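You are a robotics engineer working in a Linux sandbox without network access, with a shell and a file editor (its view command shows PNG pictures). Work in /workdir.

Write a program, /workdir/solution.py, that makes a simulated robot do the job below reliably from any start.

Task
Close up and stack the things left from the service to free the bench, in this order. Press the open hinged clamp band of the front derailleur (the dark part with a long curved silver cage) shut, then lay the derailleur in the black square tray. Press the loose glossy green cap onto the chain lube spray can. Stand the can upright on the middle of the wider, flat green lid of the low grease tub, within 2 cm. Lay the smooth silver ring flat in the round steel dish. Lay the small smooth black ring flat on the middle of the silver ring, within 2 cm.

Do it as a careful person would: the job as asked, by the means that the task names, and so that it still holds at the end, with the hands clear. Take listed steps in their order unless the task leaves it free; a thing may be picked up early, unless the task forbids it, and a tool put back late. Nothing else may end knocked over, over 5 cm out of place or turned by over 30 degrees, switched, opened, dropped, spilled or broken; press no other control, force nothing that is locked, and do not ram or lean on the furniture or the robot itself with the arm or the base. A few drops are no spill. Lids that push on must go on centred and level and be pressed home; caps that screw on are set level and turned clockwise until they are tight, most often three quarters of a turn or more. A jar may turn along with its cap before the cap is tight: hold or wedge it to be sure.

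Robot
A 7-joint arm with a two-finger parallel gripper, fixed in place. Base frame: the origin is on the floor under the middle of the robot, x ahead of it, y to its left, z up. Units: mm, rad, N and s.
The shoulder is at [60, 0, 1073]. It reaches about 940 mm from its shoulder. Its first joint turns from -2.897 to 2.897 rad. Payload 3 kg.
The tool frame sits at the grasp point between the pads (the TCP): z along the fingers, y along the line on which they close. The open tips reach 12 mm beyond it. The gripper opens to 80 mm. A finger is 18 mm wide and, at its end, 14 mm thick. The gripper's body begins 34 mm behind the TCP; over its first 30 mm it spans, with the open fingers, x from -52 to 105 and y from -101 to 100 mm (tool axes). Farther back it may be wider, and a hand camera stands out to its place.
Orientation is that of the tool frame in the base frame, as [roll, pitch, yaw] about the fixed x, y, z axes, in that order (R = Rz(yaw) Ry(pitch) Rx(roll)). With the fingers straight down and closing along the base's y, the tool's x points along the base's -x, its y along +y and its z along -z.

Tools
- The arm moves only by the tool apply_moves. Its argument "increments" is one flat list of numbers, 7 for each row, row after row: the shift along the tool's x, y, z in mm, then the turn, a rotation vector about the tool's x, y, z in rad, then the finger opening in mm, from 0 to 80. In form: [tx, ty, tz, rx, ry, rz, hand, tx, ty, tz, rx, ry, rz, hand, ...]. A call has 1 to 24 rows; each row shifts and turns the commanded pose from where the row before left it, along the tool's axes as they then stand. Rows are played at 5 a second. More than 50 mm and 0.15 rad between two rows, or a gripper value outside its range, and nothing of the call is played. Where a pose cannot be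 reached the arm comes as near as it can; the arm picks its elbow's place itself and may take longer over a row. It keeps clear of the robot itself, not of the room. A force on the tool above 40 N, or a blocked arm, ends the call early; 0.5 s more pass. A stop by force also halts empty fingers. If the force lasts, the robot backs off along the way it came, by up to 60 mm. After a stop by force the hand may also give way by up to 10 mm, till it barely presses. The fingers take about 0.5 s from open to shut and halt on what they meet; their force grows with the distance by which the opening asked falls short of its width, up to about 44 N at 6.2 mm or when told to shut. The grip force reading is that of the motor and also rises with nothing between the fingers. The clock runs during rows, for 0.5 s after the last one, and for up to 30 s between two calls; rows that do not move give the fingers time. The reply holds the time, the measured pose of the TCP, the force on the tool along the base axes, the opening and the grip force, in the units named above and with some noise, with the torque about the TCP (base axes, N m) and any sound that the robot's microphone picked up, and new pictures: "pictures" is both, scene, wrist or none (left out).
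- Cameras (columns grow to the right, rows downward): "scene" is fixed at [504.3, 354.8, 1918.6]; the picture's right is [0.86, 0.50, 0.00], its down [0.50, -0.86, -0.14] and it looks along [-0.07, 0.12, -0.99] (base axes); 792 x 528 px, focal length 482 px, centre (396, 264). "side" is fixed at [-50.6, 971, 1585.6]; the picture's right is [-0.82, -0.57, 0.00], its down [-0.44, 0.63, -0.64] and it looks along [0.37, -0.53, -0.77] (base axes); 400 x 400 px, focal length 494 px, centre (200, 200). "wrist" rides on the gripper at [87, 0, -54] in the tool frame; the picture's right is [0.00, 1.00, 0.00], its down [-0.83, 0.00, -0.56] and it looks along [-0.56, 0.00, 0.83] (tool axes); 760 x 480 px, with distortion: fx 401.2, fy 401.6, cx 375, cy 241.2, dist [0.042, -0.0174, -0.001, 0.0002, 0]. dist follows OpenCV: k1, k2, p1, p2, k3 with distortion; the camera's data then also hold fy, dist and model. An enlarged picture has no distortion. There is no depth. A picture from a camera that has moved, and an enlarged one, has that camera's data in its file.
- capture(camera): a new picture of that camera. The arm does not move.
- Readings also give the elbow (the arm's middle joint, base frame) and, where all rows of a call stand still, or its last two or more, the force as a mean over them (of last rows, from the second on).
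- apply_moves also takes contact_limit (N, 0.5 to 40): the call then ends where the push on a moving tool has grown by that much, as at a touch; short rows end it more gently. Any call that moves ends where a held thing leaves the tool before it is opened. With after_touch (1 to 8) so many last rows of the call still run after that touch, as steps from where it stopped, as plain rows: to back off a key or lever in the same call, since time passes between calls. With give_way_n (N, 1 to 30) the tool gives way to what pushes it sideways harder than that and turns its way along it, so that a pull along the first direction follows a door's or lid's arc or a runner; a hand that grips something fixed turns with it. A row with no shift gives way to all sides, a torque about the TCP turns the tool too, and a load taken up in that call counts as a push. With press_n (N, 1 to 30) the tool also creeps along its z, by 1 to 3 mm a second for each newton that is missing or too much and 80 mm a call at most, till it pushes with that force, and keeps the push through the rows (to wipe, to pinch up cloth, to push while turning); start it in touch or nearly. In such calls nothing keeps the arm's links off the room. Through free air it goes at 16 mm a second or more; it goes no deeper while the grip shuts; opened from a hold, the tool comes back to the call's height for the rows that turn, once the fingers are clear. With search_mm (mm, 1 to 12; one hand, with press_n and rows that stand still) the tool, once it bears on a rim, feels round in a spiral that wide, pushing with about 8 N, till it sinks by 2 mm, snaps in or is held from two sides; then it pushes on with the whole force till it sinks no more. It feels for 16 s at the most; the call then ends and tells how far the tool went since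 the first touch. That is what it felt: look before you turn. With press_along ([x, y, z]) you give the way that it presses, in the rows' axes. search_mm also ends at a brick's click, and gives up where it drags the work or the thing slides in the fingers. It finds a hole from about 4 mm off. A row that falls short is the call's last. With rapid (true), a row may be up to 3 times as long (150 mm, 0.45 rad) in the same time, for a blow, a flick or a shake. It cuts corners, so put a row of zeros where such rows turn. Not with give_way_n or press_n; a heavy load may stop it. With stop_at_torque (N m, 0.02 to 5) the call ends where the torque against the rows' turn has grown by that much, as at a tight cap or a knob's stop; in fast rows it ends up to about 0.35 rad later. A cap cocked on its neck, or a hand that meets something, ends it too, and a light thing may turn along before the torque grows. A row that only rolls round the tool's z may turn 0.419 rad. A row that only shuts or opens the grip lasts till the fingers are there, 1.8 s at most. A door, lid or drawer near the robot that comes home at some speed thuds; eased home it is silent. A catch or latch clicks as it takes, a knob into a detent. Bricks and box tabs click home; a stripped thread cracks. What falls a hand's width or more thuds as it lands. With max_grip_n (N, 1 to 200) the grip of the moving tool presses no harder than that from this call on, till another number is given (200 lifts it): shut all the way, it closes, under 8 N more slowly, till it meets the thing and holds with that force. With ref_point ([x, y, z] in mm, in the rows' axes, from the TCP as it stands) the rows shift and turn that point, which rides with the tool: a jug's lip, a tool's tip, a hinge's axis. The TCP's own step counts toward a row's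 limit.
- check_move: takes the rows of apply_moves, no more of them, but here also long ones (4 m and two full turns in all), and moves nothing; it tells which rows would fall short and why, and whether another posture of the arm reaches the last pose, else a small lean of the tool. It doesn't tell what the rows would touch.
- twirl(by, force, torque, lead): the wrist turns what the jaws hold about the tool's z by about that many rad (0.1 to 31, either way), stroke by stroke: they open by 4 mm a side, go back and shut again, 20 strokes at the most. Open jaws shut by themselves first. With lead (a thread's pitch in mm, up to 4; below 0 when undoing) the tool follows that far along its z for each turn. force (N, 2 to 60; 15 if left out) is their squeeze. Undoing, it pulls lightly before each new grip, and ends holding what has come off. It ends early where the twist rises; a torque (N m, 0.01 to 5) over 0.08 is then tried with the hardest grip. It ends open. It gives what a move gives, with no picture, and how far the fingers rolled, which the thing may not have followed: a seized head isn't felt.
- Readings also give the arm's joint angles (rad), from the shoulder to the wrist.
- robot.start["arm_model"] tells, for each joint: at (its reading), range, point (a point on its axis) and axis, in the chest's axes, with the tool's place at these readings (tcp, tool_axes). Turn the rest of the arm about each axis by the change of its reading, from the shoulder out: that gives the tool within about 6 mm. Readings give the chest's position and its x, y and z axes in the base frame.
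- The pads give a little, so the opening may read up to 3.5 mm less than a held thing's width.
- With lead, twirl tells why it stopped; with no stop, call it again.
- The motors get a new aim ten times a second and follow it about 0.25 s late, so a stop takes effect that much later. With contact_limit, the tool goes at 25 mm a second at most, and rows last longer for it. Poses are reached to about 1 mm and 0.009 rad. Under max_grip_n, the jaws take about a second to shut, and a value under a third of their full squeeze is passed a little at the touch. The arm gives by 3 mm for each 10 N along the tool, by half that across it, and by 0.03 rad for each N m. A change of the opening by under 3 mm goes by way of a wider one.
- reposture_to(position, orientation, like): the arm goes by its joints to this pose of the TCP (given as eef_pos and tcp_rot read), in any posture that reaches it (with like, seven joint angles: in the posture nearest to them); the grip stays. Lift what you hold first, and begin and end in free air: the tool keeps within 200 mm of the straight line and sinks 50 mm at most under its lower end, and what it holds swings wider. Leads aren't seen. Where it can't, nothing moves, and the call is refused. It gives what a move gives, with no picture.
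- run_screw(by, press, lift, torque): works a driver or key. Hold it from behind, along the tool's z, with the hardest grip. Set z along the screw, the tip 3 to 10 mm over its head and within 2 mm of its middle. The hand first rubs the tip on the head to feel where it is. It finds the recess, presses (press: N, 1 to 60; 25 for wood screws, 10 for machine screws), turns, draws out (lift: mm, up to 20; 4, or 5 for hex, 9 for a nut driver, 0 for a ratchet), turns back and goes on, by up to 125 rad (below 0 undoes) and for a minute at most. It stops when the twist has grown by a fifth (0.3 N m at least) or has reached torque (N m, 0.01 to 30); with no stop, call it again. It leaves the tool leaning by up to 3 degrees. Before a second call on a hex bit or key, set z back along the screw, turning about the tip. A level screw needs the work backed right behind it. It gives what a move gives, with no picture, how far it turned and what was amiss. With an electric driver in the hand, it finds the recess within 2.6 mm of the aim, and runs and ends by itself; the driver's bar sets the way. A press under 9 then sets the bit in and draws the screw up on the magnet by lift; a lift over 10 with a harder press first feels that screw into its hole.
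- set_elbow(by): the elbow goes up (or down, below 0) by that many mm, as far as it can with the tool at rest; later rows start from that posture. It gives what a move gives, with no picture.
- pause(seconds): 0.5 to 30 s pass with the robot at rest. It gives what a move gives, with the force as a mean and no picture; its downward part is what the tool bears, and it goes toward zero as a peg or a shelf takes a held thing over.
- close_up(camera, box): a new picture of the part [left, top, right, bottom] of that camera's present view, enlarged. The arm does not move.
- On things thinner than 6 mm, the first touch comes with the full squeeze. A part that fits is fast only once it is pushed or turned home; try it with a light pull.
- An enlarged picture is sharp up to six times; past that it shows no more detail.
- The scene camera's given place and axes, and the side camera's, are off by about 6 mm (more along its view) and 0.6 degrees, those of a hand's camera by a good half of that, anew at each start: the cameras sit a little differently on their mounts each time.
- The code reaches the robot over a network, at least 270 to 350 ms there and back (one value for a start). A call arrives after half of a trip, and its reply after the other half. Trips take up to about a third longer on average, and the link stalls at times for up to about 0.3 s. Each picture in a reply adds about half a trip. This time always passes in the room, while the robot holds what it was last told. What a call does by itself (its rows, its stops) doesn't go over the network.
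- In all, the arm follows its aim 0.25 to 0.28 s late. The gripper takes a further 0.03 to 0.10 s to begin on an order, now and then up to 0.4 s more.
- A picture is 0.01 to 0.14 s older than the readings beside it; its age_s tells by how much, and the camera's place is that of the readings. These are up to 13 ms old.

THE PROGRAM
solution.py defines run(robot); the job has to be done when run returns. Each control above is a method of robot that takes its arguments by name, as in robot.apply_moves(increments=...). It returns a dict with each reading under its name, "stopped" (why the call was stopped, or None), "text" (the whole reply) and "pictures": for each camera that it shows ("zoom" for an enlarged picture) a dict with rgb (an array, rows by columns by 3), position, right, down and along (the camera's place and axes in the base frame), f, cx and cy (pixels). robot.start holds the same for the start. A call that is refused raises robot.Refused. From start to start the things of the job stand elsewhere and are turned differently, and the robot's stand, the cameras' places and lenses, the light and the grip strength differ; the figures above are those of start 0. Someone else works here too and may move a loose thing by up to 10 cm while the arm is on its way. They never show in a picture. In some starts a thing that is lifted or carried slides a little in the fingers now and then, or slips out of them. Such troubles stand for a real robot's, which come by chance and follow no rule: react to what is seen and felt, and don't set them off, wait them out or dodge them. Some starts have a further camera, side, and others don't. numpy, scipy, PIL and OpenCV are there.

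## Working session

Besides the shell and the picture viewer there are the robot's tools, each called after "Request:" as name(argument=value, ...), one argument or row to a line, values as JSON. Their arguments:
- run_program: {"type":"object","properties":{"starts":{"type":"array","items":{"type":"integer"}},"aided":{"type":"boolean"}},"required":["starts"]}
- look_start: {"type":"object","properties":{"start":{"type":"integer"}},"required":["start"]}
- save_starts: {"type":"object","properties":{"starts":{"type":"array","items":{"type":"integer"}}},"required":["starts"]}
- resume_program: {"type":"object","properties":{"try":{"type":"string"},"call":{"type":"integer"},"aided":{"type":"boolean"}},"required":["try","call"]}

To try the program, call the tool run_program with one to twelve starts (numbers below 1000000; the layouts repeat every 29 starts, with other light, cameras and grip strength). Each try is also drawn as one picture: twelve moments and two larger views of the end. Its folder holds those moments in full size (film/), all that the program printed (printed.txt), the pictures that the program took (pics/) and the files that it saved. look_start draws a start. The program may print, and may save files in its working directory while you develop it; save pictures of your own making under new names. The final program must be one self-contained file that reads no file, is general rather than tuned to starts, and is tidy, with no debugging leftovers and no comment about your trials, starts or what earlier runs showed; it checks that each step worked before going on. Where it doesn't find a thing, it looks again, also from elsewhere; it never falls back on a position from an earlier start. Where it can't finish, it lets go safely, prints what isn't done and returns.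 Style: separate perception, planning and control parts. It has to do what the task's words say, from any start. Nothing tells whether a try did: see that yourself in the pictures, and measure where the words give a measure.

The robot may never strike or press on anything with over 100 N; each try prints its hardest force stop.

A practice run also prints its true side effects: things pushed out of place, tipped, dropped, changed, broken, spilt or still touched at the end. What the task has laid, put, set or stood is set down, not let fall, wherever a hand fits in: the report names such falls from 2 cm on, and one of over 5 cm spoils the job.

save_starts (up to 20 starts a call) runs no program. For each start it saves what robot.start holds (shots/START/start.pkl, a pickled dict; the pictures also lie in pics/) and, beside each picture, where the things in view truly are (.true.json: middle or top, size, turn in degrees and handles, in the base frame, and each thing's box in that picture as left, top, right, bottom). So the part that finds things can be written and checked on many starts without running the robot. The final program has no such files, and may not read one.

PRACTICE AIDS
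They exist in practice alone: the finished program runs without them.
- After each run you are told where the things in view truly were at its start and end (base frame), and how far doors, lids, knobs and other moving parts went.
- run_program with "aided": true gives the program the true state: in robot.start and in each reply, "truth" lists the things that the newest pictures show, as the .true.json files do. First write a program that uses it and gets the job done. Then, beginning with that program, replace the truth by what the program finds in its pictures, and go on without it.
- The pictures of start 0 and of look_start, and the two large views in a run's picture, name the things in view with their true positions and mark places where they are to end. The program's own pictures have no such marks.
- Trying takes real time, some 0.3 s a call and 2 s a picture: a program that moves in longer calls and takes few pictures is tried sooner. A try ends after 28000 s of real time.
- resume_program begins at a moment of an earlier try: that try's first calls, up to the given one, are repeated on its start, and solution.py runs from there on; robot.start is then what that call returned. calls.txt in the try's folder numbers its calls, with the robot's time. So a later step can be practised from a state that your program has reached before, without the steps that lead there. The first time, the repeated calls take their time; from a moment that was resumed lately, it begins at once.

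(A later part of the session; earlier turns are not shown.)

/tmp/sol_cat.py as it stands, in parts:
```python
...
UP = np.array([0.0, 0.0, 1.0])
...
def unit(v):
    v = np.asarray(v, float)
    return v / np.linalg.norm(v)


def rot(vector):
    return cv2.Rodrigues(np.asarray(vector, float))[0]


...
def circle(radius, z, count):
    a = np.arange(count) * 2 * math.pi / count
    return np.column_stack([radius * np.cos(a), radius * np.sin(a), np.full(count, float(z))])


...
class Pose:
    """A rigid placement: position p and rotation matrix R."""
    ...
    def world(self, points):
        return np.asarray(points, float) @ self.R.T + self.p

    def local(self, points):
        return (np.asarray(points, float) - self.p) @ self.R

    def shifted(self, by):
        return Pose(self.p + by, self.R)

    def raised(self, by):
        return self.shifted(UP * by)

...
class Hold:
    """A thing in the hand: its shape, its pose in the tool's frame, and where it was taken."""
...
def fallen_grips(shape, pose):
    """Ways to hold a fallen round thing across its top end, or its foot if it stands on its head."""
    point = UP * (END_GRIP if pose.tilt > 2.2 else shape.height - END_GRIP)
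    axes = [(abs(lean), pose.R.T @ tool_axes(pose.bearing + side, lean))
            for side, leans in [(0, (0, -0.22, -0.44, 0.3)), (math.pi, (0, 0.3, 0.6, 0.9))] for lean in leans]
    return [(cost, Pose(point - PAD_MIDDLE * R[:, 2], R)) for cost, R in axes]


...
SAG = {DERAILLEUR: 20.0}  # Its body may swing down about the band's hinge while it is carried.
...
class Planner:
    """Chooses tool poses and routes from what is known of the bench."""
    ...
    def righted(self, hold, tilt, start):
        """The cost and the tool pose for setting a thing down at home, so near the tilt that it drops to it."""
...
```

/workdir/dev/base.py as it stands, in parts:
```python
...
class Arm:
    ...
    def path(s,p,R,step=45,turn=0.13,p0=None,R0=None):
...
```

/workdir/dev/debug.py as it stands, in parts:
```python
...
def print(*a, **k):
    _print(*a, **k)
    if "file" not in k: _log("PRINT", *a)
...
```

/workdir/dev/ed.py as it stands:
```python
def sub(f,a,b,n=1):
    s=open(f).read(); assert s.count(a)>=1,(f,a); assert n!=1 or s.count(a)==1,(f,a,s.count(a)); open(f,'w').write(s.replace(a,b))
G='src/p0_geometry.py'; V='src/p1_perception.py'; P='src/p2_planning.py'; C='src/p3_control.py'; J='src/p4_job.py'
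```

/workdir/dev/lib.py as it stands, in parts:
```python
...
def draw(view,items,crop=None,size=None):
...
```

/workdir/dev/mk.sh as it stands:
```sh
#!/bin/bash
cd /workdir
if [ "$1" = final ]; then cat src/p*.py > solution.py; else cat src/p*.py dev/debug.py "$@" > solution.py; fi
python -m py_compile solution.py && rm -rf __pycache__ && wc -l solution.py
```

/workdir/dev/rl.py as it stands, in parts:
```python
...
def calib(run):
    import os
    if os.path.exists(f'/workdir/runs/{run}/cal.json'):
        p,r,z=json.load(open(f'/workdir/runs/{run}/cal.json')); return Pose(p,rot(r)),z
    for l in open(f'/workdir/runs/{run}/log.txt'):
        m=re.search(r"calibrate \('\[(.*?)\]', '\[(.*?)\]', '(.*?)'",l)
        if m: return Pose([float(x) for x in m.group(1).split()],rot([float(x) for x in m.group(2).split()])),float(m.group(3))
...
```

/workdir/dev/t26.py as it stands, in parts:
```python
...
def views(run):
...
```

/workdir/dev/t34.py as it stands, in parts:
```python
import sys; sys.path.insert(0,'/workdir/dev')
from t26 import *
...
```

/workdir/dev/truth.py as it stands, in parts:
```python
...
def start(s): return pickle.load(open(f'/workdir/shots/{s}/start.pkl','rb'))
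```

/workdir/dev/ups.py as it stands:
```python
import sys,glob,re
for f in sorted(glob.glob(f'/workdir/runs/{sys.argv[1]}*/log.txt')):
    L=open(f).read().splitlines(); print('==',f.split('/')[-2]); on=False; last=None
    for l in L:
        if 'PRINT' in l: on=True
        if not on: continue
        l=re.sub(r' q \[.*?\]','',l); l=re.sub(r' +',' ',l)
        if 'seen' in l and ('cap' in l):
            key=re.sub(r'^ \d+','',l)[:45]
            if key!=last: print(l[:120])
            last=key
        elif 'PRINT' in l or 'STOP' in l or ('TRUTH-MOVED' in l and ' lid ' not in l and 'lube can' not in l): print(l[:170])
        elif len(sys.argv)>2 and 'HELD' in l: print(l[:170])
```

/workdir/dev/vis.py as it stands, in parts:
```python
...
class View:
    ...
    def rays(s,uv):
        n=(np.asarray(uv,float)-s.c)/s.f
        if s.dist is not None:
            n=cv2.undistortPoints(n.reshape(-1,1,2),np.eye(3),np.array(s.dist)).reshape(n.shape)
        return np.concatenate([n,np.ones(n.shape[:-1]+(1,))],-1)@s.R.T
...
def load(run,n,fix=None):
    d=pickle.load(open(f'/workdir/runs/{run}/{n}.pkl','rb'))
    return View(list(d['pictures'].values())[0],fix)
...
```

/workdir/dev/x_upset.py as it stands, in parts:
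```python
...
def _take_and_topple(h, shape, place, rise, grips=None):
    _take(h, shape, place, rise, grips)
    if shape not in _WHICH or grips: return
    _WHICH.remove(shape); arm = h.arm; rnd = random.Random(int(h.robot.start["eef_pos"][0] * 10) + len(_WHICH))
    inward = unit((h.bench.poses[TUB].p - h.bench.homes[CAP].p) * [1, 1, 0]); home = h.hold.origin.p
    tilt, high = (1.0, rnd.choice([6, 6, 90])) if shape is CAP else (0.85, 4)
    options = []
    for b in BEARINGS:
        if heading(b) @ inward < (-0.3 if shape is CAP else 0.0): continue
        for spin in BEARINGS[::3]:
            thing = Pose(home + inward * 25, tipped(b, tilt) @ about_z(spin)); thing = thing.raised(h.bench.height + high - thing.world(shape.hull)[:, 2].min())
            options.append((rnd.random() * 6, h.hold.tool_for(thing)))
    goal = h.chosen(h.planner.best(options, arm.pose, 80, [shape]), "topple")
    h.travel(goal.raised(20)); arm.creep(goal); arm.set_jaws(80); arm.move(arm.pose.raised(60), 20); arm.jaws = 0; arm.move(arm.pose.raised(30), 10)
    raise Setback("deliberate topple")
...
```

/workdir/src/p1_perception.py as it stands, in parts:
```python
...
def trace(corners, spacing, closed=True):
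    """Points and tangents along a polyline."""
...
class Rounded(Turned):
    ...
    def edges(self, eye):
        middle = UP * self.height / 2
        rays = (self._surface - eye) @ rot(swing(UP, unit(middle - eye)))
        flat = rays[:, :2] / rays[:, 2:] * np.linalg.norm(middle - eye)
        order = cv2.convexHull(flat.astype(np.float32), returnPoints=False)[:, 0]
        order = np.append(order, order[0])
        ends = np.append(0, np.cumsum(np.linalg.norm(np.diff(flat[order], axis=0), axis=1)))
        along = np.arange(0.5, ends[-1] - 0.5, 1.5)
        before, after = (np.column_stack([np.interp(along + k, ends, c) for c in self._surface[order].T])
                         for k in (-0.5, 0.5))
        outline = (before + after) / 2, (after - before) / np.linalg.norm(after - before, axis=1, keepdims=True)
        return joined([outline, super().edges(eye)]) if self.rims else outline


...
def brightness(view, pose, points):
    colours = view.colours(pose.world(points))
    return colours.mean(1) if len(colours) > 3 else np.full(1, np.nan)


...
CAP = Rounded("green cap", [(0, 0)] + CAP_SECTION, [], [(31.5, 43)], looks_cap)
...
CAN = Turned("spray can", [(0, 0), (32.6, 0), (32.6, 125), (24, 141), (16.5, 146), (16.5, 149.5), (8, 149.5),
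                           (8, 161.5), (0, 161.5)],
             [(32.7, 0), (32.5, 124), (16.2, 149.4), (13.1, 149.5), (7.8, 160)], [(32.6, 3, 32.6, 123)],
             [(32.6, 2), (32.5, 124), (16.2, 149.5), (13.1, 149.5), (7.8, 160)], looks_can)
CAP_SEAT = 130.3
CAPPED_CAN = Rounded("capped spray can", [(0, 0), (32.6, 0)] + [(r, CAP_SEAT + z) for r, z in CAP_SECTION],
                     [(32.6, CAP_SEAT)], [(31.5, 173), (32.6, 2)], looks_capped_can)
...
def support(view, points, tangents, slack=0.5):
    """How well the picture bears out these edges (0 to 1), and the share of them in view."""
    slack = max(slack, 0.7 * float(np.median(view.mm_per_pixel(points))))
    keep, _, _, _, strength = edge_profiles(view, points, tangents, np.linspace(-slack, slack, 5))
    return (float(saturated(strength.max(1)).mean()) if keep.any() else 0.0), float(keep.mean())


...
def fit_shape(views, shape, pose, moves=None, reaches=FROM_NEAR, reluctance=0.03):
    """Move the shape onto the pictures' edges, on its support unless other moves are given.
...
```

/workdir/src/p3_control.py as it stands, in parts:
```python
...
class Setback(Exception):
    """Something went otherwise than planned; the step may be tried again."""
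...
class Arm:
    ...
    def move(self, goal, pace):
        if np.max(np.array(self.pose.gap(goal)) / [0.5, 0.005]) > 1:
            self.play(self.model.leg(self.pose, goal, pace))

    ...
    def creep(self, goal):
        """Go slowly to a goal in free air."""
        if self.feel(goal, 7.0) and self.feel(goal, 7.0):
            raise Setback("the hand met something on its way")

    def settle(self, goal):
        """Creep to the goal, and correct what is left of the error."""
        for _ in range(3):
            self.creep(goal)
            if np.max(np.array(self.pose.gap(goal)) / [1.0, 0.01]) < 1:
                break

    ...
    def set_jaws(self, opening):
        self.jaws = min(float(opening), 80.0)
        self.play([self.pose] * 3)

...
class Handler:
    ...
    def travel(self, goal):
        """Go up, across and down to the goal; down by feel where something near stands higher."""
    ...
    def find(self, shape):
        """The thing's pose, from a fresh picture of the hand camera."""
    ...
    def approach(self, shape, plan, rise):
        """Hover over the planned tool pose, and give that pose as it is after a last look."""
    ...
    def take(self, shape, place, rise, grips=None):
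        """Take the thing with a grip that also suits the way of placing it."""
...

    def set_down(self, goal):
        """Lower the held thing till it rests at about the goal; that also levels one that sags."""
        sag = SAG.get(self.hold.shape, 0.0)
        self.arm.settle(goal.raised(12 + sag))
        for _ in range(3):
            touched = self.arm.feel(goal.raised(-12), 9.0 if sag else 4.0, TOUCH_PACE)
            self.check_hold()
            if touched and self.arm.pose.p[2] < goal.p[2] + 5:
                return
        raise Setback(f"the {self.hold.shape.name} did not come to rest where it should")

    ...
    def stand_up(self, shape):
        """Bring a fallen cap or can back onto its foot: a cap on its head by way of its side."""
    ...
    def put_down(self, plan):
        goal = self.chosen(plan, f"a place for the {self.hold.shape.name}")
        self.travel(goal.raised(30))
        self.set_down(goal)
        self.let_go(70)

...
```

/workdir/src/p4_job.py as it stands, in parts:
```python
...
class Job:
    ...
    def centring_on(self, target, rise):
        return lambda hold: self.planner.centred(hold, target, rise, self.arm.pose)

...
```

```bash
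cd /workdir && sed -n '/deliberate topple/,$p' runs/026_start24/log.txt | sed -E 's/ q \[[^]]*\]//; s/ +/ /g' | grep -v " plan " | cut -c1-170 | head -60; python dev/ups.py 026_start3 | cut -c1-140
```

```text
 87 PRINT stand the can on the grease tub: deliberate topple
 88 #71 pause 0 t148 [238.4 668.8 979.5] F [-0.1 -0.5 -0.1] op 0.0 | HELD true-tool [16 -107 161] true-belief [-5 -16 -139] tilt 90/49
 88 #72 apply 2 t149 [237.7 668.8 1025.2] F [0.6 0.2 0.2] op 0.0 
 89 #73 capture wrist eef [237.7 668.8 1025.2]
 91 NOT seen capped spray can
 91 #74 repos 0 t152 [237.3 669.1 1025.1] F [0.0 -1.1 -0.8] op 0.0 
 92 #75 apply 10 t155 [127.0 688.4 1024.6] F [-0.2 -0.4 0.8] op 0.0 
 93 #76 capture wrist eef [127.0 688.4 1024.6]
 95 seen capped spray can [119.0 726.5 792.2] yaw -34 tilt 90 match 0.89 share 1.00 err [-67.0 46.5]
 98 seen capped spray can [119.0 726.5 792.2] yaw -35 tilt 90 match 0.89 share 1.00 err [-67.0 46.5]
 100 seen capped spray can [119.0 726.5 792.2] yaw -35 tilt 90 match 0.89 share 1.00 err [-67.0 46.5]
 103 #77 apply 14 t166 [255.1 632.7 1024.3] F [0.2 0.3 -0.1] op 80.0 
 104 #78 apply 11 t169 [254.8 633.4 852.0] F [-0.3 -0.8 -0.2] op 80.0 
 105 #79 capture wrist eef [254.8 633.4 852.0]
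 106 seen capped spray can [118.3 725.4 792.2] yaw -34 tilt 90 match 0.91 share 0.81 err [-67.7 45.4]
 107 #80 apply 7 7.0 t173 [254.4 633.4 824.3] F [0.1 0.7 -0.1] op 80.0 
 108 #81 apply 10 6.0 t176 [254.8 634.3 797.0] F [0.4 -0.2 0.2] op 80.0 
 109 #82 apply 3 t178 [254.8 634.3 796.8] F [0.3 -0.3 0.0] op 64.1 
 110 #83 apply 6 t180 [254.3 633.8 811.2] F [1.0 0.1 -3.0] op 64.1 | HELD true-tool [-83 0 4] true-belief [-0 -0 0] tilt 90/90
 110 truth lid [246.0, 640.0, 807.0] -124.0 tilt 90 was [246.0, 640.0, 793.0]
 112 #84 apply 4 t181 [254.3 634.3 811.9] F [0.4 -0.4 -0.5] op 64.7 | HELD true-tool [-81 -0 12] true-belief [2 -1 -8] tilt 85/90
 112 truth lid [246.0, 640.0, 806.0] -101.0 tilt 85 was [246.0, 640.0, 807.0]
 115 #85 apply 24 t187 [254.4 635.3 945.1] F [0.1 -0.6 -3.0] op 64.7 | HELD true-tool [-2 0 92] true-belief [68 -46 -88] tilt 3/90
 115 truth lid [256.0, 634.0, 925.0] -45.0 tilt 3 was [246.0, 640.0, 806.0]
 116 #86 pause 0 t189 [254.4 635.2 945.0] F [0.7 -0.7 -2.8] op 64.7 | HELD true-tool [-2 -0 92] true-belief [68 -46 -88] tilt 3/90
 117 #87 apply 4 t191 [254.4 635.3 944.9] F [0.4 -0.4 -2.9] op 64.3 | HELD true-tool [-2 0 92] true-belief [68 -46 -88] tilt 3/90
 118 #88 apply 3 t192 [254.3 635.0 979.0] F [0.0 0.3 -2.5] op 64.3 | HELD true-tool [-1 1 92] true-belief [-1 -0 -4] tilt 3/0
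 118 truth lid [256.0, 634.0, 959.0] -45.0 tilt 3 was [256.0, 634.0, 925.0]
 120 #89 apply 10 t195 [122.7 705.4 978.1] F [-0.7 0.8 -2.7] op 64.3 | HELD true-tool [-1 0 92] true-belief [-1 0 -4] tilt 3/0
 120 truth lid [125.0, 705.0, 958.0] -26.0 tilt 3 was [256.0, 634.0, 959.0]
 121 #90 apply 2 t196 [123.5 704.9 958.5] F [-0.3 -0.4 -3.0] op 64.3 | HELD true-tool [-2 -0 91] true-belief [-2 0 -4] tilt 3/0
 121 truth lid [125.0, 704.0, 939.0] -26.0 tilt 3 was [125.0, 705.0, 958.0]
 122 #91 apply 5 7.0 t198 [122.3 704.7 940.6] F [0.3 -0.4 -2.7] op 64.3 | HELD true-tool [-2 0 92] true-belief [-1 -0 -4] tilt 3/0
 122 truth lid [124.0, 704.0, 921.0] -26.0 tilt 3 was [125.0, 704.0, 939.0]
 123 #92 apply 1 7.0 t199 [123.4 705.1 940.2] F [1.1 0.1 -3.9] op 64.3 | HELD true-tool [-2 0 92] true-belief [-2 0 -5] tilt 3/0
 124 #93 apply 16 4.0 t201 [123.4 705.1 934.1] F [-0.7 -0.1 -1.4] op 64.1 touch | HELD true-tool [-2 0 92] true-belief [-2 0 -4] tilt 3/0
 124 truth lid [125.0, 705.0, 914.0] -26.0 tilt 3 was [126.0, 705.0, 920.0]
 125 #94 apply 12 4.0 t203 [123.3 705.1 934.2] F [0.8 0.1 -2.8] op 64.1 touch | HELD true-tool [-2 -0 92] true-belief [-2 0 -5] tilt 3/0
 126 #95 apply 12 4.0 t204 [123.3 705.2 934.2] F [0.1 0.0 -2.1] op 64.1 touch | HELD true-tool [-2 0 92] true-belief [-2 0 -5] tilt 2/0
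 126 PRINT stand the can on the grease tub: the capped spray can did not come to rest where it should
 128 #96 pause 0 t207 [123.2 705.4 934.2] F [-0.1 -0.2 -2.5] op 64.1 | HELD true-tool [-2 0 92] true-belief [-2 0 -5] tilt 3/0
 129 #97 apply 3 t208 [123.8 705.0 973.9] F [-0.3 0.1 -2.9] op 64.1 | HELD true-tool [-2 -0 92] true-belief [-2 0 -4] tilt 3/0
 129 truth lid [126.0, 704.0, 954.0] -26.0 tilt 3 was [125.0, 705.0, 914.0]
 131 #98 apply 19 5.0 t212 [123.0 705.8 934.4] F [-0.5 -0.5 -2.4] op 64.1 touch | HELD true-tool [-1 0 92] true-belief [-1 -0 -5] tilt 3/0
 131 truth lid [125.0, 705.0, 914.0] -26.0 tilt 3 was [126.0, 704.0, 954.0]
 132 #99 apply 3 t214 [123.0 705.9 934.4] F [-0.2 0.3 -0.7] op 80.2 
 132 truth chain lube can [118.0, 706.0, 841.0] -104.0 tilt 0 was [122.0, 705.0, 842.0]
 132 truth lid [118.0, 706.0, 913.0] -25.0 tilt 0 was [125.0, 705.0, 914.0]
 133 #100 apply 6 t216 [123.5 705.5 963.7] F [0.5 -0.5 0.1] op 80.2 
 133 #101 apply 2 t217 [123.5 705.5 993.5] F [-0.4 -0.7 -0.4] op 80.2 
 134 #102 apply 2 t218 [123.9 705.6 1025.3] F [0.0 -0.3 0.3] op 80.2 
 135 #103 capture wrist eef [123.9 705.6 1025.3]
 135 seen capped spray can [118.5 706.4 759.6] yaw 0 tilt 0 match 0.95 share 1.00 err [0.5 0.4]
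 136 seen capped spray can [118.5 706.5 759.6] yaw 0 tilt 0 match 0.95 share 1.00 err [0.5 0.5]
 138 #104 apply 14 t224 [324.2 446.1 1023.2] F [-0.4 0.9 -1.0] op 80.2 
 138 #105 apply 1 t225 [324.0 446.2 1024.3] F [0.3 -0.2 -0.1] op 80.2 
 139 #106 capture wrist eef [324.0 446.2 1024.3]
 140 seen grease tub [272.3 499.2 759.6] yaw 0 tilt 0 match 0.95 share 1.00 err [0.3 0.2]
 141 #107 apply 13 t230 [156.9 696.0 1024.9] F [0.4 0.0 1.0] op 80.2 
 141 #108 apply 1 t231 [156.7 695.8 1025.2] F [0.3 0.8 -0.3] op 80.2 
== 026_start3
 49 PRINT press the cap onto the can: stopped in row 11: the held thing left the tool; the commanded pose is now the measured one
 54 seen green cap [605.6 507.0 761.5] yaw 0 tilt 0 match 0.95 share 1.00 err [-0.4 -1.0]
 63 seen green cap [605.7 506.7 761.5] yaw 0 tilt 0 match 0.96 share 1.00 err [-0.3 -1.3]
 73 seen green cap [605.6 507.7 761.5] yaw 0 tilt 0 match 0.93 share 1.00 err [-0.4 -0.3]
 101 seen capped spray can [561.2 665.1 761.5] yaw 0 tilt 0 match 0.89 share 1.00 err [0.2 -1.9]
 108 seen capped spray can [561.3 665.0 761.5] yaw 0 tilt 0 match 0.87 share 1.00 err [0.3 -2.0]
 113 seen capped spray can [559.9 666.8 761.5] yaw 0 tilt 0 match 0.95 share 1.00 err [-1.1 -0.2]
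 126 PRINT stand the can on the grease tub: deliberate topple
 130 NOT seen capped spray can
 161 seen capped spray can [522.5 648.9 794.1] yaw -77 tilt 90 match 0.85 share 1.00 err [-18.5 78.9]
 173 seen capped spray can [522.3 649.3 794.1] yaw -77 tilt 90 match 0.92 share 0.64 err [-18.7 79.3]
 196 PRINT stand the can on the grease tub: the capped spray can did not come to rest where it should
 207 seen capped spray can [536.1 640.2 761.5] yaw 0 tilt 0 match 0.94 share 1.00 err [0.1 0.2]
 215 seen capped spray can [534.7 639.2 761.5] yaw 0 tilt 0 match 0.89 share 1.00 err [-1.3 -0.8]
 226 seen capped spray can [536.4 640.1 761.5] yaw 0 tilt 0 match 0.89 share 1.00 err [0.4 0.1]
 233 seen capped spray can [536.7 640.4 761.5] yaw 0 tilt 0 match 0.95 share 1.00 err [0.7 0.4]
 253 seen capped spray can [704.5 449.8 810.5] yaw 0 tilt 0 match 0.96 share 0.93 err [0.5 -0.2]
 254 PRINT All steps are done.
```

```bash
cd /workdir && cat > /tmp/e4.py <<'EOF'
import sys; sys.path.insert(0,'/workdir/dev')
from ed import *
sub(C,'''    def set_down(self, goal):
        """Lower the held thing till it rests at about the goal; that also levels one that sags."""
        sag = SAG.get(self.hold.shape, 0.0)
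        self.arm.settle(goal.raised(12 + sag))
''','''    def set_down(self, goal, slack=5.0):
        """Lower the held thing till it rests at about the goal; that also levels one that sags."""
        sag = SAG.get(self.hold.shape, 0.0)
        self.arm.settle(goal.raised(7 + slack + sag))
''')
sub(C,"if touched and self.arm.pose.p[2] < goal.p[2] + 5:","if touched and self.arm.pose.p[2] < goal.p[2] + slack:")
sub(C,'''        self.travel(goal.raised(30))
        self.set_down(goal)
''','''        self.travel(goal.raised(30))
        self.set_down(goal, 12.0)
''')
EOF
python /tmp/e4.py; cat > dev/x_upset2.py <<'EOF'

# ---- development: an inverted cap, a cocked cap, and a can that must first be laid aside
_WHICH = [CAPPED_CAN]
_press = Job.press_cap; _once = []
def _press2(job):
    h, arm = job.handler, job.arm
    if not _once:
        _once.append(1)
        if _MODE(h) == "invert":
            global right_way_round
            real = right_way_round
            def wrong(view, pose, axis):
                p = real(view, pose, -axis); return p @ Pose(UP * CAP.height, rot([0.0, math.pi, 0.0]))
            h.find(CAP); h.bench.upset.add(CAP); h.bench.poses[CAP] = h.bench.poses[CAP] @ Pose(UP * CAP.height, rot([0.0, math.pi, 0.0])); right_way_round = wrong
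            try: h.stand_up(CAP)
            finally: right_way_round = real
            raise Setback("deliberately inverted")
        place = job.centring_on(CAN, CAP_SEAT); h.find(CAN); h.take(CAP, place, 60)
        seat = h.approach(CAN, lambda: place(h.hold), 48); h.travel(seat.raised(48)); arm.creep(seat.shifted([11, 11, 36]))
        arm.set_jaws(80); arm.move(arm.pose.raised(70), 10); arm.jaws = 0; arm.move(arm.pose.raised(10), 10)
        raise Setback("deliberately cocked")
    _press(job)
Job.press_cap = _press2
_grip = Planner.grip; _refuse = [1]
def _grip2(p, shape, grips, place, start):
    if shape is CAPPED_CAN and len(grips) == 8 and _refuse: _refuse.pop(); print("refusing once"); return None
    return _grip(p, shape, grips, place, start)
Planner.grip = _grip2
def _MODE(h): return "invert" if int(h.robot.start["eef_pos"][0] * 10) % 2 else "cock"
EOF
python - <<'EOF'
import pickle
for s in range(29):
    try: print(s,int(pickle.load(open(f'/workdir/shots/{s}/start.pkl','rb'))['eef_pos'][0]*10)%2,end='; ')
    except Exception as e: pass
EOF
dev/mk.sh dev/x_upset.py dev/x_upset2.py
```

```text
0 0; 1 0; 2 0; 3 1; 4 0; 5 1; 6 1; 7 1; 8 1; 9 1; 10 0; 11 1; 12 1; 13 0; 14 1; 15 1; 16 0; 17 1; 18 1; 19 0; 20 1; 21 1; 22 0; 23 1; 24 0; 25 1; 26 1; 27 0; 28 0; 1916 solution.py
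```

Request:
run_program(
  starts=[12,24],
  aided=true,
)

```text
start 12: the program crashed; ended at 210 s after 88 calls; force stops 0; side effects: lubricant can tipped; picture: runs/027_start12/film.png
truly, at the start (base frame, mm): derailleur clamp band middle [598.0, 232.0, 798.0], turned to 100.0 degrees (shut 0.0, open 100.0); front derailleur middle [642.0, 234.0, 778.0], turned -50.0 degrees; gear tray top [834.0, 81.0, 763.0], turned -47.0 degrees; chain lube can middle [182.0, 687.0, 841.0], turned 140.0 degrees; grease tub lid middle [343.0, 499.0, 802.0], turned -45.0 degrees; headset cup middle [576.0, 281.0, 766.0], turned -36.0 degrees; parts dish top [406.0, 307.0, 774.0], turned 40.0 degrees; headset spacer middle [538.0, 173.0, 765.0], turned 50.0 degrees; derailleur cage middle [653.0, 198.0, 802.0], slid to -0.0 (shut 0.0, open 12.0); steel parts dish middle [406.0, 307.0, 781.0], turned 40.0 degrees; jockey wheel middle [757.0, 66.0, 767.0], turned 53.0 degrees; derailleur cable arm middle [726.0, 262.0, 798.0], turned to -0.0 degrees (shut 0.0, open 25.0); jockey wheel middle [809.0, 19.0, 767.0], turned 73.0 degrees
truly, at the end (base frame, mm): derailleur clamp band middle [598.0, 232.0, 798.0], turned to 100.0 degrees (shut 0.0, open 100.0); front derailleur middle [642.0, 234.0, 778.0], turned -50.0 degrees; gear tray top [834.0, 81.0, 763.0], turned -47.0 degrees; chain lube can middle [242.0, 637.0, 793.0], turned -108.0 degrees; grease tub lid middle [343.0, 499.0, 802.0], turned -45.0 degrees; headset cup middle [576.0, 281.0, 766.0], turned -36.0 degrees; parts dish top [406.0, 307.0, 774.0], turned 40.0 degrees; headset spacer middle [538.0, 173.0, 765.0], turned 50.0 degrees; lid middle [310.0, 614.0, 793.0], turned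 72.0 degrees; bell lever middle [325.0, 706.0, 777.0], turned to -0.0 degrees (shut 0.0, open 20.0); bicycle bell middle [347.0, 751.0, 782.0], turned -26.0 degrees; grease tub middle [343.0, 499.0, 782.0], turned -45.0 degrees; tyre lever middle [406.0, 668.0, 764.0], turned 53.0 degrees; bicycle lamp middle [263.0, 816.0, 774.0], turned -120.0 degrees; tyre lever middle [428.0, 638.0, 764.0], turned 46.0 degrees; lamp key middle [253.0, 838.0, 790.0], slid to -0.0 (shut 0.0, open 2.0)
truly, parts that move: derailleur clamp band turns from 0 (shut) to 100 (open) degrees: 100 at the start, 100 to 100 on the way, 100 at the end; derailleur cage slides from 0 (shut) to 12 (open) mm: -0 at the start, -0 to -0 on the way, -0 at the end; derailleur cable arm turns from 0 (shut) to 25 (open) degrees: -0 at the start, -0 to -0 on the way, -0 at the end; left pedal spindle turns from 0 (shut) to 360 (open) degrees: -0 at the start, -0 to -0 on the way, -0 at the end; bell lever turns from 0 (shut) to 20 (open) degrees: -0 at the start, -0 to -0 on the way, -0 at the end; right pedal spindle turns from 0 (shut) to 360 (open) degrees: -0 at the start, -0 to -0 on the way, -0 at the end; lamp key slides from 0 (shut) to 2 (open) mm: -0 at the start, -0 to -0 on the way, -0 at the end
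", line 1569, in lay_aside
    self.take(shape, place, 55, body_grips(shape, lying))
    ~~~~~~~~~^^^^^^^^^^^^^^^^^^^^^^^^^^^^^^^^^^^^^^^^^^^^
  File "solution.py", line 1868, in _take_and_topple
    _take(h, shape, place, rise, grips)
    ~~~~~^^^^^^^^^^^^^^^^^^^^^^^^^^^^^^
  File "solution.py", line 1473, in take
    goal = self.approach(shape, lambda: self.planner.pick(shape, grip, arm.pose, self.litter_around(shape)), rise)
  File "solution.py", line 1446, in approach
    seen = self.bench.recognise(self.look(), shape, expected.p, 130)
  File "solution.py", line 1835, in new
    out = old(self, *a, **k); show(self, out, *a); return out
  File "solution.py", line 843, in recognise
    found = [s for s in self.candidates(view, shape, around[:2] - reach, around[:2] + reach) if s.share > 0.5]
                        ~~~~~~~~~~~~~~~^^^^^^^^^^^^^^^^^^^^^^^^^^^^^^^^^^^^^^^^^^^^^^^^^^^^^
  File "solution.py", line 825, in candidates
    found = search_upright(view, shape, low, high, self.height)
  File "solution.py", line 622, in search_upright
    sighting = Sighting(view, shape, fit_shape([view], shape, pose), float(best[i, j]))
                                     ~~~~~~~~~^^^^^^^^^^^^^^^^^^^^^
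  File "solution.py", line 550, in fit_shape
    matches = [m for m in (edge_matches(view, shape, pose, reach) for view in views) if m]
                          ^^^^^^^^^^^^^^^^^^^^^^^^^^^^^^^^^^^^^^^^^^^^^^^^^^^^^^^^^^
  File "solution.py", line 550, in <genexpr>
    matches = [m for m in (edge_matches(view, shape, pose, reach) for view in views) if m]
                           ~~~~~~~~~~~~^^^^^^^^^^^^^^^^^^^^^^^^^^
  File "solution.py", line 526, in edge_matches
    keep, pixels, normals, scale, strength = edge_profiles(view, pose.world(points), tangents @ pose.R.T, offsets)
                                             ~~~~~~~~~~~~~^^^^^^^^^^^^^^^^^^^^^^^^^^^^^^^^^^^^^^^^^^^^^^^^^^^^^^^^
  File "solution.py", line 491, in edge_profiles
    keep = view.sees(pixels) & (length * scale > 0.05)
           ~~~~~~~~~^^^^^^^^
  File "solution.py", line 187, in sees
    return self.sample(self.usable, pixels) > 0.99
           ~~~~~~~~~~~^^^^^^^^^^^^^^^^^^^^^
  File "solution.py", line 183, in sample
    values = cv2.remap(image, grid, None, cv2.INTER_LINEAR)
cv2.error: OpenCV(4.12.0) /io/opencv/modules/imgproc/src/imgwarp.cpp:1713: error: (-215:Assertion failed) dst.cols < SHRT_MAX && dst.rows < SHRT_MAX && src.cols < SHRT_MAX && src.rows < SHRT_MAX in function 'remap'

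start 24: the program ran to its end; ended at 449 s after 206 calls; force stops 0; side effects: none; picture: runs/027_start24/film.png
truly, at the start (base frame, mm): derailleur clamp band middle [593.0, 147.0, 798.0], turned to 100.0 degrees (shut 0.0, open 100.0); front derailleur middle [614.0, 186.0, 778.0], turned 11.0 degrees; gear tray top [835.0, 72.0, 763.0], turned -145.0 degrees; chain lube can middle [123.0, 704.0, 841.0], turned -109.0 degrees; grease tub lid middle [272.0, 499.0, 802.0], turned -45.0 degrees; headset cup middle [474.0, 88.0, 766.0], turned 80.0 degrees; parts dish top [396.0, 355.0, 774.0], turned -139.0 degrees; headset spacer middle [351.0, 176.0, 765.0], turned 128.0 degrees; lid middle [191.0, 389.0, 783.0], turned -45.0 degrees; grease tub middle [272.0, 499.0, 782.0], turned -45.0 degrees; steel parts dish middle [396.0, 355.0, 781.0], turned -139.0 degrees
truly, at the end (base frame, mm): derailleur clamp band middle [593.0, 147.0, 798.0], turned to 100.0 degrees (shut 0.0, open 100.0); front derailleur middle [614.0, 186.0, 778.0], turned 11.0 degrees; gear tray top [835.0, 72.0, 763.0], turned -145.0 degrees; chain lube can middle [272.0, 501.0, 890.0], turned -85.0 degrees; grease tub lid middle [272.0, 499.0, 802.0], turned -45.0 degrees; headset cup middle [474.0, 88.0, 766.0], turned 80.0 degrees; parts dish top [396.0, 355.0, 774.0], turned -139.0 degrees; headset spacer middle [351.0, 176.0, 765.0], turned 128.0 degrees; lid middle [272.0, 501.0, 962.0], turned -41.0 degrees; grease tub middle [272.0, 499.0, 782.0], turned -45.0 degrees; tyre lever middle [379.0, 608.0, 764.0], turned 39.0 degrees; tyre lever middle [357.0, 638.0, 764.0], turned 46.0 degrees; steel parts dish middle [396.0, 355.0, 781.0], turned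 -139.0 degrees; tyre lever middle [335.0, 668.0, 764.0], turned 53.0 degrees; bell lever middle [255.0, 707.0, 777.0], turned to -0.0 degrees (shut 0.0, open 20.0); left pedal middle [495.0, 467.0, 772.0], turned -33.0 degrees
truly, parts that move: derailleur clamp band turns from 0 (shut) to 100 (open) degrees: 100 at the start, 100 to 100 on the way, 100 at the end; bell lever turns from 0 (shut) to 20 (open) degrees: -0 at the start, -0 to -0 on the way, -0 at the end; left pedal spindle turns from 0 (shut) to 360 (open) degrees: -0 at the start, -0 to -0 on the way, -0 at the end; right pedal spindle turns from 0 (shut) to 360 (open) degrees: -0 at the start, -0 to -0 on the way, -0 at the end; lamp key slides from 0 (shut) to 2 (open) mm: -0 at the start, -0 to -0 on the way, -0 at the end
press the cap onto the can: deliberately cocked
stand the can on the grease tub: deliberate topple
refusing once
All steps are done.
```

```bash
cd /workdir && cat > /tmp/e5.py <<'EOF'
import sys; sys.path.insert(0,'/workdir/dev')
from ed import *
sub(V,"flat = rays[:, :2] / rays[:, 2:] * np.linalg.norm(middle - eye)","flat = rays[:, :2] / np.maximum(rays[:, 2:], 30) * max(np.linalg.norm(middle - eye), 30)")
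EOF
python /tmp/e5.py; for s in 12 24; do grep -E "seen|PRINT|STOP" runs/027_start$s/log.txt | grep -vE "tub|dish" | sed -E 's/ +/ /g; s/match/m/; s/share/s/' | awk '{k=$2$3$4$10$11; if (k!=p) print; p=k}' | cut -c1-130; done
```

```text
 29 seen green cap [261.7 389.3 760.4] yaw 0 tilt 0 m 0.97 s 1.00 err [-0.3 0.3]
 32 seen green cap [259.5 388.1 806.4] yaw 180 tilt 180 m 0.86 s 1.00 err [-2.5 -0.9]
 35 seen green cap [241.3 367.8 792.9] yaw 48 tilt 90 m 0.78 s 1.00 err [-20.7 -21.2]
 36 PRINT press the cap onto the can: the arm cannot both take and place the green cap
 42 seen green cap [261.8 389.2 760.4] yaw 0 tilt 0 m 0.97 s 1.00 err [-0.2 0.2]
 47 seen spray can [182.5 687.6 760.4] yaw 0 tilt 0 m 0.80 s 1.00 err [0.5 0.6]
 55 seen green cap [260.9 389.0 760.4] yaw 0 tilt 0 m 0.97 s 1.00 err [-1.1 0.0]
 77 seen spray can [182.2 688.4 760.4] yaw 0 tilt 0 m 0.91 s 0.82 err [0.2 1.4]
 92 seen capped spray can [182.1 688.2 760.4] yaw 0 tilt 0 m 0.86 s 1.00 err [0.1 -0.8]
 119 NOT seen capped spray can
 126 seen capped spray can [164.7 663.3 793.0] yaw -19 tilt 90 m 0.86 s 0.79 err [-77.3 26.3]
 131 PRINT refusing once
 134 seen capped spray can [163.9 662.9 793.0] yaw -19 tilt 90 m 0.82 s 1.00 err [-78.1 25.9]
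 32 seen spray can [123.9 703.9 760.6] yaw 0 tilt 0 m 0.74 s 1.00 err [0.9 -0.1]
 36 seen green cap [191.5 389.6 760.6] yaw 0 tilt 0 m 0.98 s 1.00 err [0.5 0.6]
 51 seen spray can [123.7 705.3 760.6] yaw 0 tilt 0 m 0.79 s 0.67 err [0.7 1.3]
 55 PRINT press the cap onto the can: deliberately cocked
 60 seen green cap [128.8 712.6 891.6] yaw 60 tilt 29 m 0.95 s 1.00 err [-5.2 -8.4]
 101 seen green cap [191.8 390.3 760.6] yaw 0 tilt 0 m 0.96 s 1.00 err [0.8 0.3]
 106 seen spray can [123.9 704.0 760.6] yaw 0 tilt 0 m 0.84 s 1.00 err [0.9 -0.0]
 111 seen green cap [191.6 390.2 760.6] yaw 0 tilt 0 m 0.96 s 1.00 err [0.6 0.2]
 133 seen spray can [123.3 705.3 760.6] yaw 0 tilt 0 m 0.81 s 0.66 err [0.3 1.3]
 144 seen capped spray can [122.8 705.1 760.6] yaw 0 tilt 0 m 0.90 s 1.00 err [-0.2 0.1]
 170 seen capped spray can [108.5 705.8 793.2] yaw -23 tilt 90 m 0.91 s 0.76 err [-74.5 31.8]
 175 seen capped spray can [107.7 705.7 793.2] yaw -22 tilt 90 m 0.87 s 1.00 err [-75.3 31.7]
 175 PRINT refusing once
 178 seen capped spray can [107.8 705.7 793.2] yaw -23 tilt 90 m 0.87 s 1.00 err [-75.2 31.7]
 185 seen capped spray can [107.5 705.7 793.2] yaw -22 tilt 90 m 0.85 s 0.73 err [-75.5 31.7]
 201 NOT seen capped spray can
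 225 seen capped spray can [84.2 707.7 793.2] yaw -22 tilt 90 m 0.92 s 1.00 err [-74.8 31.7]
 255 seen capped spray can [128.9 704.1 760.6] yaw 0 tilt 0 m 0.96 s 1.00 err [-0.1 0.1]
 284 PRINT All steps are done.
```

```bash
cd /workdir && cat > dev/x_upset3.py <<'EOF'

# ---- development: put the cap on its head, then go on
_WHICH = [CAP]
_press = Job.press_cap; _once = []
def _press2(job):
    h, arm = job.handler, job.arm
    if CAP in job.bench.upset and not _once:
        _once.append(1); pose = h.find(CAP)
        if 1 < pose.tilt < 2:
            F = Pose(UP * CAP.height, rot([0.0, math.pi, 0.0]))
            place = lambda hold: h.planner.righted(Hold(CAP, hold.pose @ F), 0.0, arm.pose)
            h.take(CAP, place, 55, [(c, F @ g) for c, g in fallen_grips(CAP, pose @ F)])
            h.put_down(place(h.hold)); raise Setback("deliberately inverted")
    _press(job)
Job.press_cap = _press2
_init3 = Job.__init__
def _init4(job, robot): _init3(job, robot); job.steps = job.steps[:1]
Job.__init__ = _init4
EOF
sed -i 's/rnd.choice(\[6, 6, 90\])/6/' dev/x_upset.py; dev/mk.sh dev/x_upset.py dev/x_upset3.py
```

```text
1905 solution.py
```

Request:
run_program(
  starts=[12,19],
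  aided=true,
)

```text
start 12: the program ran to its end; ended at 263 s after 104 calls; force stops 0; side effects: none; picture: runs/028_start12/film.png
truly, at the start (base frame, mm): derailleur clamp band middle [598.0, 232.0, 798.0], turned to 100.0 degrees (shut 0.0, open 100.0); front derailleur middle [642.0, 234.0, 778.0], turned -50.0 degrees; gear tray top [834.0, 81.0, 763.0], turned -47.0 degrees; chain lube can middle [182.0, 687.0, 841.0], turned 140.0 degrees; grease tub lid middle [343.0, 499.0, 802.0], turned -45.0 degrees; headset cup middle [576.0, 281.0, 766.0], turned -36.0 degrees; parts dish top [406.0, 307.0, 774.0], turned 40.0 degrees; headset spacer middle [538.0, 173.0, 765.0], turned 50.0 degrees; derailleur cage middle [653.0, 198.0, 802.0], slid to -0.0 (shut 0.0, open 12.0); steel parts dish middle [406.0, 307.0, 781.0], turned 40.0 degrees; jockey wheel middle [757.0, 66.0, 767.0], turned 53.0 degrees; derailleur cable arm middle [726.0, 262.0, 798.0], turned to -0.0 degrees (shut 0.0, open 25.0); jockey wheel middle [809.0, 19.0, 767.0], turned 73.0 degrees
truly, at the end (base frame, mm): derailleur clamp band middle [598.0, 232.0, 798.0], turned to 100.0 degrees (shut 0.0, open 100.0); front derailleur middle [642.0, 234.0, 778.0], turned -50.0 degrees; gear tray top [834.0, 81.0, 763.0], turned -47.0 degrees; chain lube can middle [182.0, 689.0, 841.0], turned 140.0 degrees; grease tub lid middle [343.0, 499.0, 802.0], turned -45.0 degrees; headset cup middle [576.0, 281.0, 766.0], turned -36.0 degrees; parts dish top [406.0, 307.0, 774.0], turned 40.0 degrees; headset spacer middle [538.0, 173.0, 765.0], turned 50.0 degrees; lid middle [182.0, 689.0, 913.0], turned 39.0 degrees; bell lever middle [324.0, 703.0, 777.0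], turned to -0.0 degrees (shut 0.0, open 20.0); lamp key middle [253.0, 838.0, 790.0], slid to -0.0 (shut 0.0, open 2.0); bicycle lamp middle [263.0, 816.0, 774.0], turned -120.0 degrees; bicycle bell middle [346.0, 749.0, 782.0], turned -25.0 degrees; small hex key middle [95.0, 900.0, 762.0], turned -45.0 degrees; tyre lever middle [406.0, 668.0, 764.0], turned 53.0 degrees; grease tub middle [343.0, 499.0, 782.0], turned -45.0 degrees
truly, parts that move: derailleur clamp band turns from 0 (shut) to 100 (open) degrees: 100 at the start, 100 to 100 on the way, 100 at the end; derailleur cage slides from 0 (shut) to 12 (open) mm: -0 at the start, -0 to -0 on the way, -0 at the end; derailleur cable arm turns from 0 (shut) to 25 (open) degrees: -0 at the start, -0 to -0 on the way, -0 at the end; left pedal spindle turns from 0 (shut) to 360 (open) degrees: -0 at the start, -0 to -0 on the way, -0 at the end; bell lever turns from 0 (shut) to 20 (open) degrees: -0 at the start, -0 to -0 on the way, -0 at the end; right pedal spindle turns from 0 (shut) to 360 (open) degrees: -0 at the start, -0 to -0 on the way, -0 at the end; lamp key slides from 0 (shut) to 2 (open) mm: -0 at the start, -0 to -0 on the way, -0 at the end
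press the cap onto the can: deliberate topple
press the cap onto the can: the arm cannot both take and place the green cap
All steps are done.

start 19: the program ran to its end; ended at 257 s after 109 calls; force stops 0; side effects: none; picture: runs/028_start19/film.png
truly, at the start (base frame, mm): derailleur clamp band middle [362.0, -510.0, 798.0], turned to 100.0 degrees (shut 0.0, open 100.0); front derailleur middle [394.0, -540.0, 778.0], turned -94.0 degrees; gear tray top [281.0, -726.0, 763.0], turned 54.0 degrees; chain lube can middle [808.0, 127.0, 841.0], turned 178.0 degrees; grease tub lid middle [711.0, -201.0, 802.0], turned -135.0 degrees; headset cup middle [416.0, -402.0, 766.0], turned -96.0 degrees; parts dish top [456.0, -261.0, 774.0], turned 144.0 degrees; headset spacer middle [320.0, -353.0, 765.0], turned -173.0 degrees; lid middle [601.0, -120.0, 783.0], turned -135.0 degrees; steel parts dish middle [456.0, -261.0, 781.0], turned 144.0 degrees; grease tub middle [711.0, -201.0, 782.0], turned -135.0 degrees
truly, at the end (base frame, mm): derailleur clamp band middle [362.0, -510.0, 798.0], turned to 100.0 degrees (shut 0.0, open 100.0); front derailleur middle [394.0, -540.0, 778.0], turned -94.0 degrees; gear tray top [281.0, -726.0, 763.0], turned 54.0 degrees; chain lube can middle [809.0, 127.0, 841.0], turned 178.0 degrees; grease tub lid middle [711.0, -201.0, 802.0], turned -135.0 degrees; headset cup middle [416.0, -402.0, 766.0], turned -96.0 degrees; parts dish top [456.0, -261.0, 774.0], turned 144.0 degrees; headset spacer middle [320.0, -353.0, 765.0], turned -173.0 degrees; lid middle [809.0, 127.0, 913.0], turned -162.0 degrees; small hex key middle [1112.0, 47.0, 762.0], turned -135.0 degrees; bell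 lever middle [915.0, -183.0, 777.0], turned to -0.0 degrees (shut 0.0, open 20.0); bicycle lamp middle [1028.0, -122.0, 774.0], turned 150.0 degrees; lamp key middle [1050.0, -112.0, 790.0], slid to -0.0 (shut 0.0, open 2.0); grease tub middle [711.0, -201.0, 782.0], turned -135.0 degrees; bicycle bell middle [961.0, -204.0, 782.0], turned -115.0 degrees; medium hex key middle [1155.0, 6.0, 762.0], turned -127.0 degrees
truly, parts that move: derailleur clamp band turns from 0 (shut) to 100 (open) degrees: 100 at the start, 100 to 100 on the way, 100 at the end; bell lever turns from 0 (shut) to 20 (open) degrees: -0 at the start, -0 to -0 on the way, -0 at the end; left pedal spindle turns from 0 (shut) to 360 (open) degrees: -0 at the start, -0 to -0 on the way, -0 at the end; lamp key slides from 0 (shut) to 2 (open) mm: -0 at the start, -0 to -0 on the way, -0 at the end
press the cap onto the can: deliberate topple
press the cap onto the can: the arm cannot both take and place the green cap
All steps are done.
```

```bash
cd /workdir && sed -i 's/rot(\[0.0, math.pi, 0.0\])/rot([math.pi, 0.0, 0.0])/' dev/x_upset3.py; dev/mk.sh dev/x_upset.py dev/x_upset3.py
```

```text
1905 solution.py
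```

Request:
run_program(
  starts=[19],
  aided=true,
)

```text
start 19: the program ran to its end; ended at 406 s after 165 calls; force stops 0; side effects: none; picture: runs/029_start19/film.png
truly, at the start (base frame, mm): derailleur clamp band middle [362.0, -510.0, 798.0], turned to 100.0 degrees (shut 0.0, open 100.0); front derailleur middle [394.0, -540.0, 778.0], turned -94.0 degrees; gear tray top [281.0, -726.0, 763.0], turned 54.0 degrees; chain lube can middle [808.0, 127.0, 841.0], turned 178.0 degrees; grease tub lid middle [711.0, -201.0, 802.0], turned -135.0 degrees; headset cup middle [416.0, -402.0, 766.0], turned -96.0 degrees; parts dish top [456.0, -261.0, 774.0], turned 144.0 degrees; headset spacer middle [320.0, -353.0, 765.0], turned -173.0 degrees; lid middle [601.0, -120.0, 783.0], turned -135.0 degrees; steel parts dish middle [456.0, -261.0, 781.0], turned 144.0 degrees; grease tub middle [711.0, -201.0, 782.0], turned -135.0 degrees
truly, at the end (base frame, mm): derailleur clamp band middle [362.0, -510.0, 798.0], turned to 100.0 degrees (shut 0.0, open 100.0); front derailleur middle [394.0, -540.0, 778.0], turned -94.0 degrees; gear tray top [281.0, -726.0, 763.0], turned 54.0 degrees; chain lube can middle [809.0, 126.0, 841.0], turned 177.0 degrees; grease tub lid middle [711.0, -201.0, 802.0], turned -135.0 degrees; headset cup middle [416.0, -402.0, 766.0], turned -96.0 degrees; parts dish top [456.0, -261.0, 774.0], turned 144.0 degrees; headset spacer middle [320.0, -353.0, 765.0], turned -173.0 degrees; lid middle [809.0, 126.0, 913.0], turned 26.0 degrees; small hex key middle [1112.0, 47.0, 762.0], turned -135.0 degrees; bell lever middle [915.0, -183.0, 777.0], turned to -0.0 degrees (shut 0.0, open 20.0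); bicycle lamp middle [1028.0, -122.0, 774.0], turned 150.0 degrees; lamp key middle [1050.0, -112.0, 790.0], slid to -0.0 (shut 0.0, open 2.0); grease tub middle [711.0, -201.0, 782.0], turned -135.0 degrees; bicycle bell middle [961.0, -204.0, 782.0], turned -115.0 degrees; medium hex key middle [1155.0, 6.0, 762.0], turned -127.0 degrees
truly, parts that move: derailleur clamp band turns from 0 (shut) to 100 (open) degrees: 100 at the start, 100 to 100 on the way, 100 at the end; bell lever turns from 0 (shut) to 20 (open) degrees: -0 at the start, -0 to -0 on the way, -0 at the end; left pedal spindle turns from 0 (shut) to 360 (open) degrees: -0 at the start, -0 to -0 on the way, -0 at the end; lamp key slides from 0 (shut) to 2 (open) mm: -0 at the start, -0 to -0 on the way, -0 at the end
press the cap onto the can: deliberate topple
press the cap onto the can: deliberately inverted
press the cap onto the can: the arm cannot both take and place the green cap
All steps are done.
```

```bash
cd /workdir && python dev/ups.py 029 | cut -c1-140 | head -40
```

```text
== 029_start19
 53 PRINT press the cap onto the can: deliberate topple
 59 seen green cap [611.4 -148.9 793.9] yaw -134 tilt 90 match 0.98 share 1.00 err [16.4 16.1]
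 61 seen green cap [611.3 -148.9 793.9] yaw -134 tilt 90 match 0.98 share 1.00 err [16.3 16.1]
 74 seen green cap [612.0 -148.2 793.9] yaw -134 tilt 90 match 0.90 share 1.00 err [17.0 16.8]
 88 PRINT press the cap onto the can: deliberately inverted
 95 seen green cap [591.1 -135.3 761.4] yaw 0 tilt 0 match 0.96 share 1.00 err [1.1 1.7]
 107 seen green cap [589.2 -137.5 807.4] yaw 180 tilt 180 match 0.98 share 1.00 err [-0.8 -0.5]
 109 PRINT press the cap onto the can: the arm cannot both take and place the green cap
 142 seen green cap [589.0 -135.7 807.4] yaw 180 tilt 180 match 0.95 share 1.00 err [-1.0 1.3]
 168 seen green cap [607.0 -79.5 793.9] yaw -91 tilt 90 match 0.99 share 1.00 err [1.0 22.5]
 174 seen green cap [606.9 -79.8 793.9] yaw -91 tilt 90 match 0.99 share 1.00 err [0.9 22.2]
 188 seen green cap [607.0 -78.6 793.9] yaw -91 tilt 90 match 0.99 share 1.00 err [1.0 23.4]
 212 seen green cap [600.5 -116.8 761.4] yaw 0 tilt 0 match 0.96 share 1.00 err [0.5 -0.8]
 223 seen green cap [600.5 -116.6 761.4] yaw 0 tilt 0 match 0.99 share 1.00 err [0.5 -0.6]
 229 seen green cap [600.1 -116.4 761.4] yaw 0 tilt 0 match 0.96 share 1.00 err [0.1 -0.4]
 252 seen capped spray can [809.7 125.9 761.4] yaw 0 tilt 0 match 0.93 share 1.00 err [0.7 -0.1]
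 254 PRINT All steps are done.
```

```bash
cd /workdir && cat > dev/t35.py <<'EOF'
import sys; sys.path.insert(0,'/workdir/dev')
from t26 import *
run='029_start19'; V=dict(views(run)); z=calib(run)[1]; n=None; ims=[]
for l in open(f'/workdir/runs/{run}/log.txt'):
    m=re.search(r'#(\d+) capture wrist',l)
    if m: n=int(m.group(1))
    if 'seen green cap [5' in l and n:
        view=V[n]; pose=Pose([590,-136,z])
        ways = [fit_shape([view], CAP, way) for way in (pose, pose @ Pose(UP * CAP.height, rot([0.0, math.pi, 0.0])))]
        open_near, shut_near = sorted(ways, key=lambda way: way.local(view.pose.p)[2])
        sight = unit(open_near.local(view.pose.p) - UP * CAP.height / 2)
        lip, tangents = trace(circle(31.7, 0, 72), 1.0)
        near = lip[:, :2] @ unit(sight[:2]) > 10
        crispness, share = support(view, open_near.world(lip[near]), tangents[near] @ open_near.R.T, 0.6)
        end, wall = (np.median(brightness(view, open_near, points)) for points in (0.85 * lip[near], lip[near] + UP * 12))
        print(n,sight.round(2),round(crispness,2),share,end,wall); ims.append(draw(view,[(CAP,open_near)],1.5,380)); n=None
cv2.imwrite('view/m1.png',np.hstack(ims[:4]))
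EOF
python dev/t35.py
```

```text
75 [ 0.29 -0.28 -0.92] 0.99 1.0 116.33333333333333 97.0
83 [ 0.33 -0.34 -0.88] 0.99 1.0 76.33333333333333 96.66666666666667
85 [ 0.33 -0.34 -0.88] 0.99 1.0 79.33333333333333 100.33333333333333
88 [ 0.36  0.57 -0.74] 1.0 1.0 39.666666666666664 74.66666666666667
```

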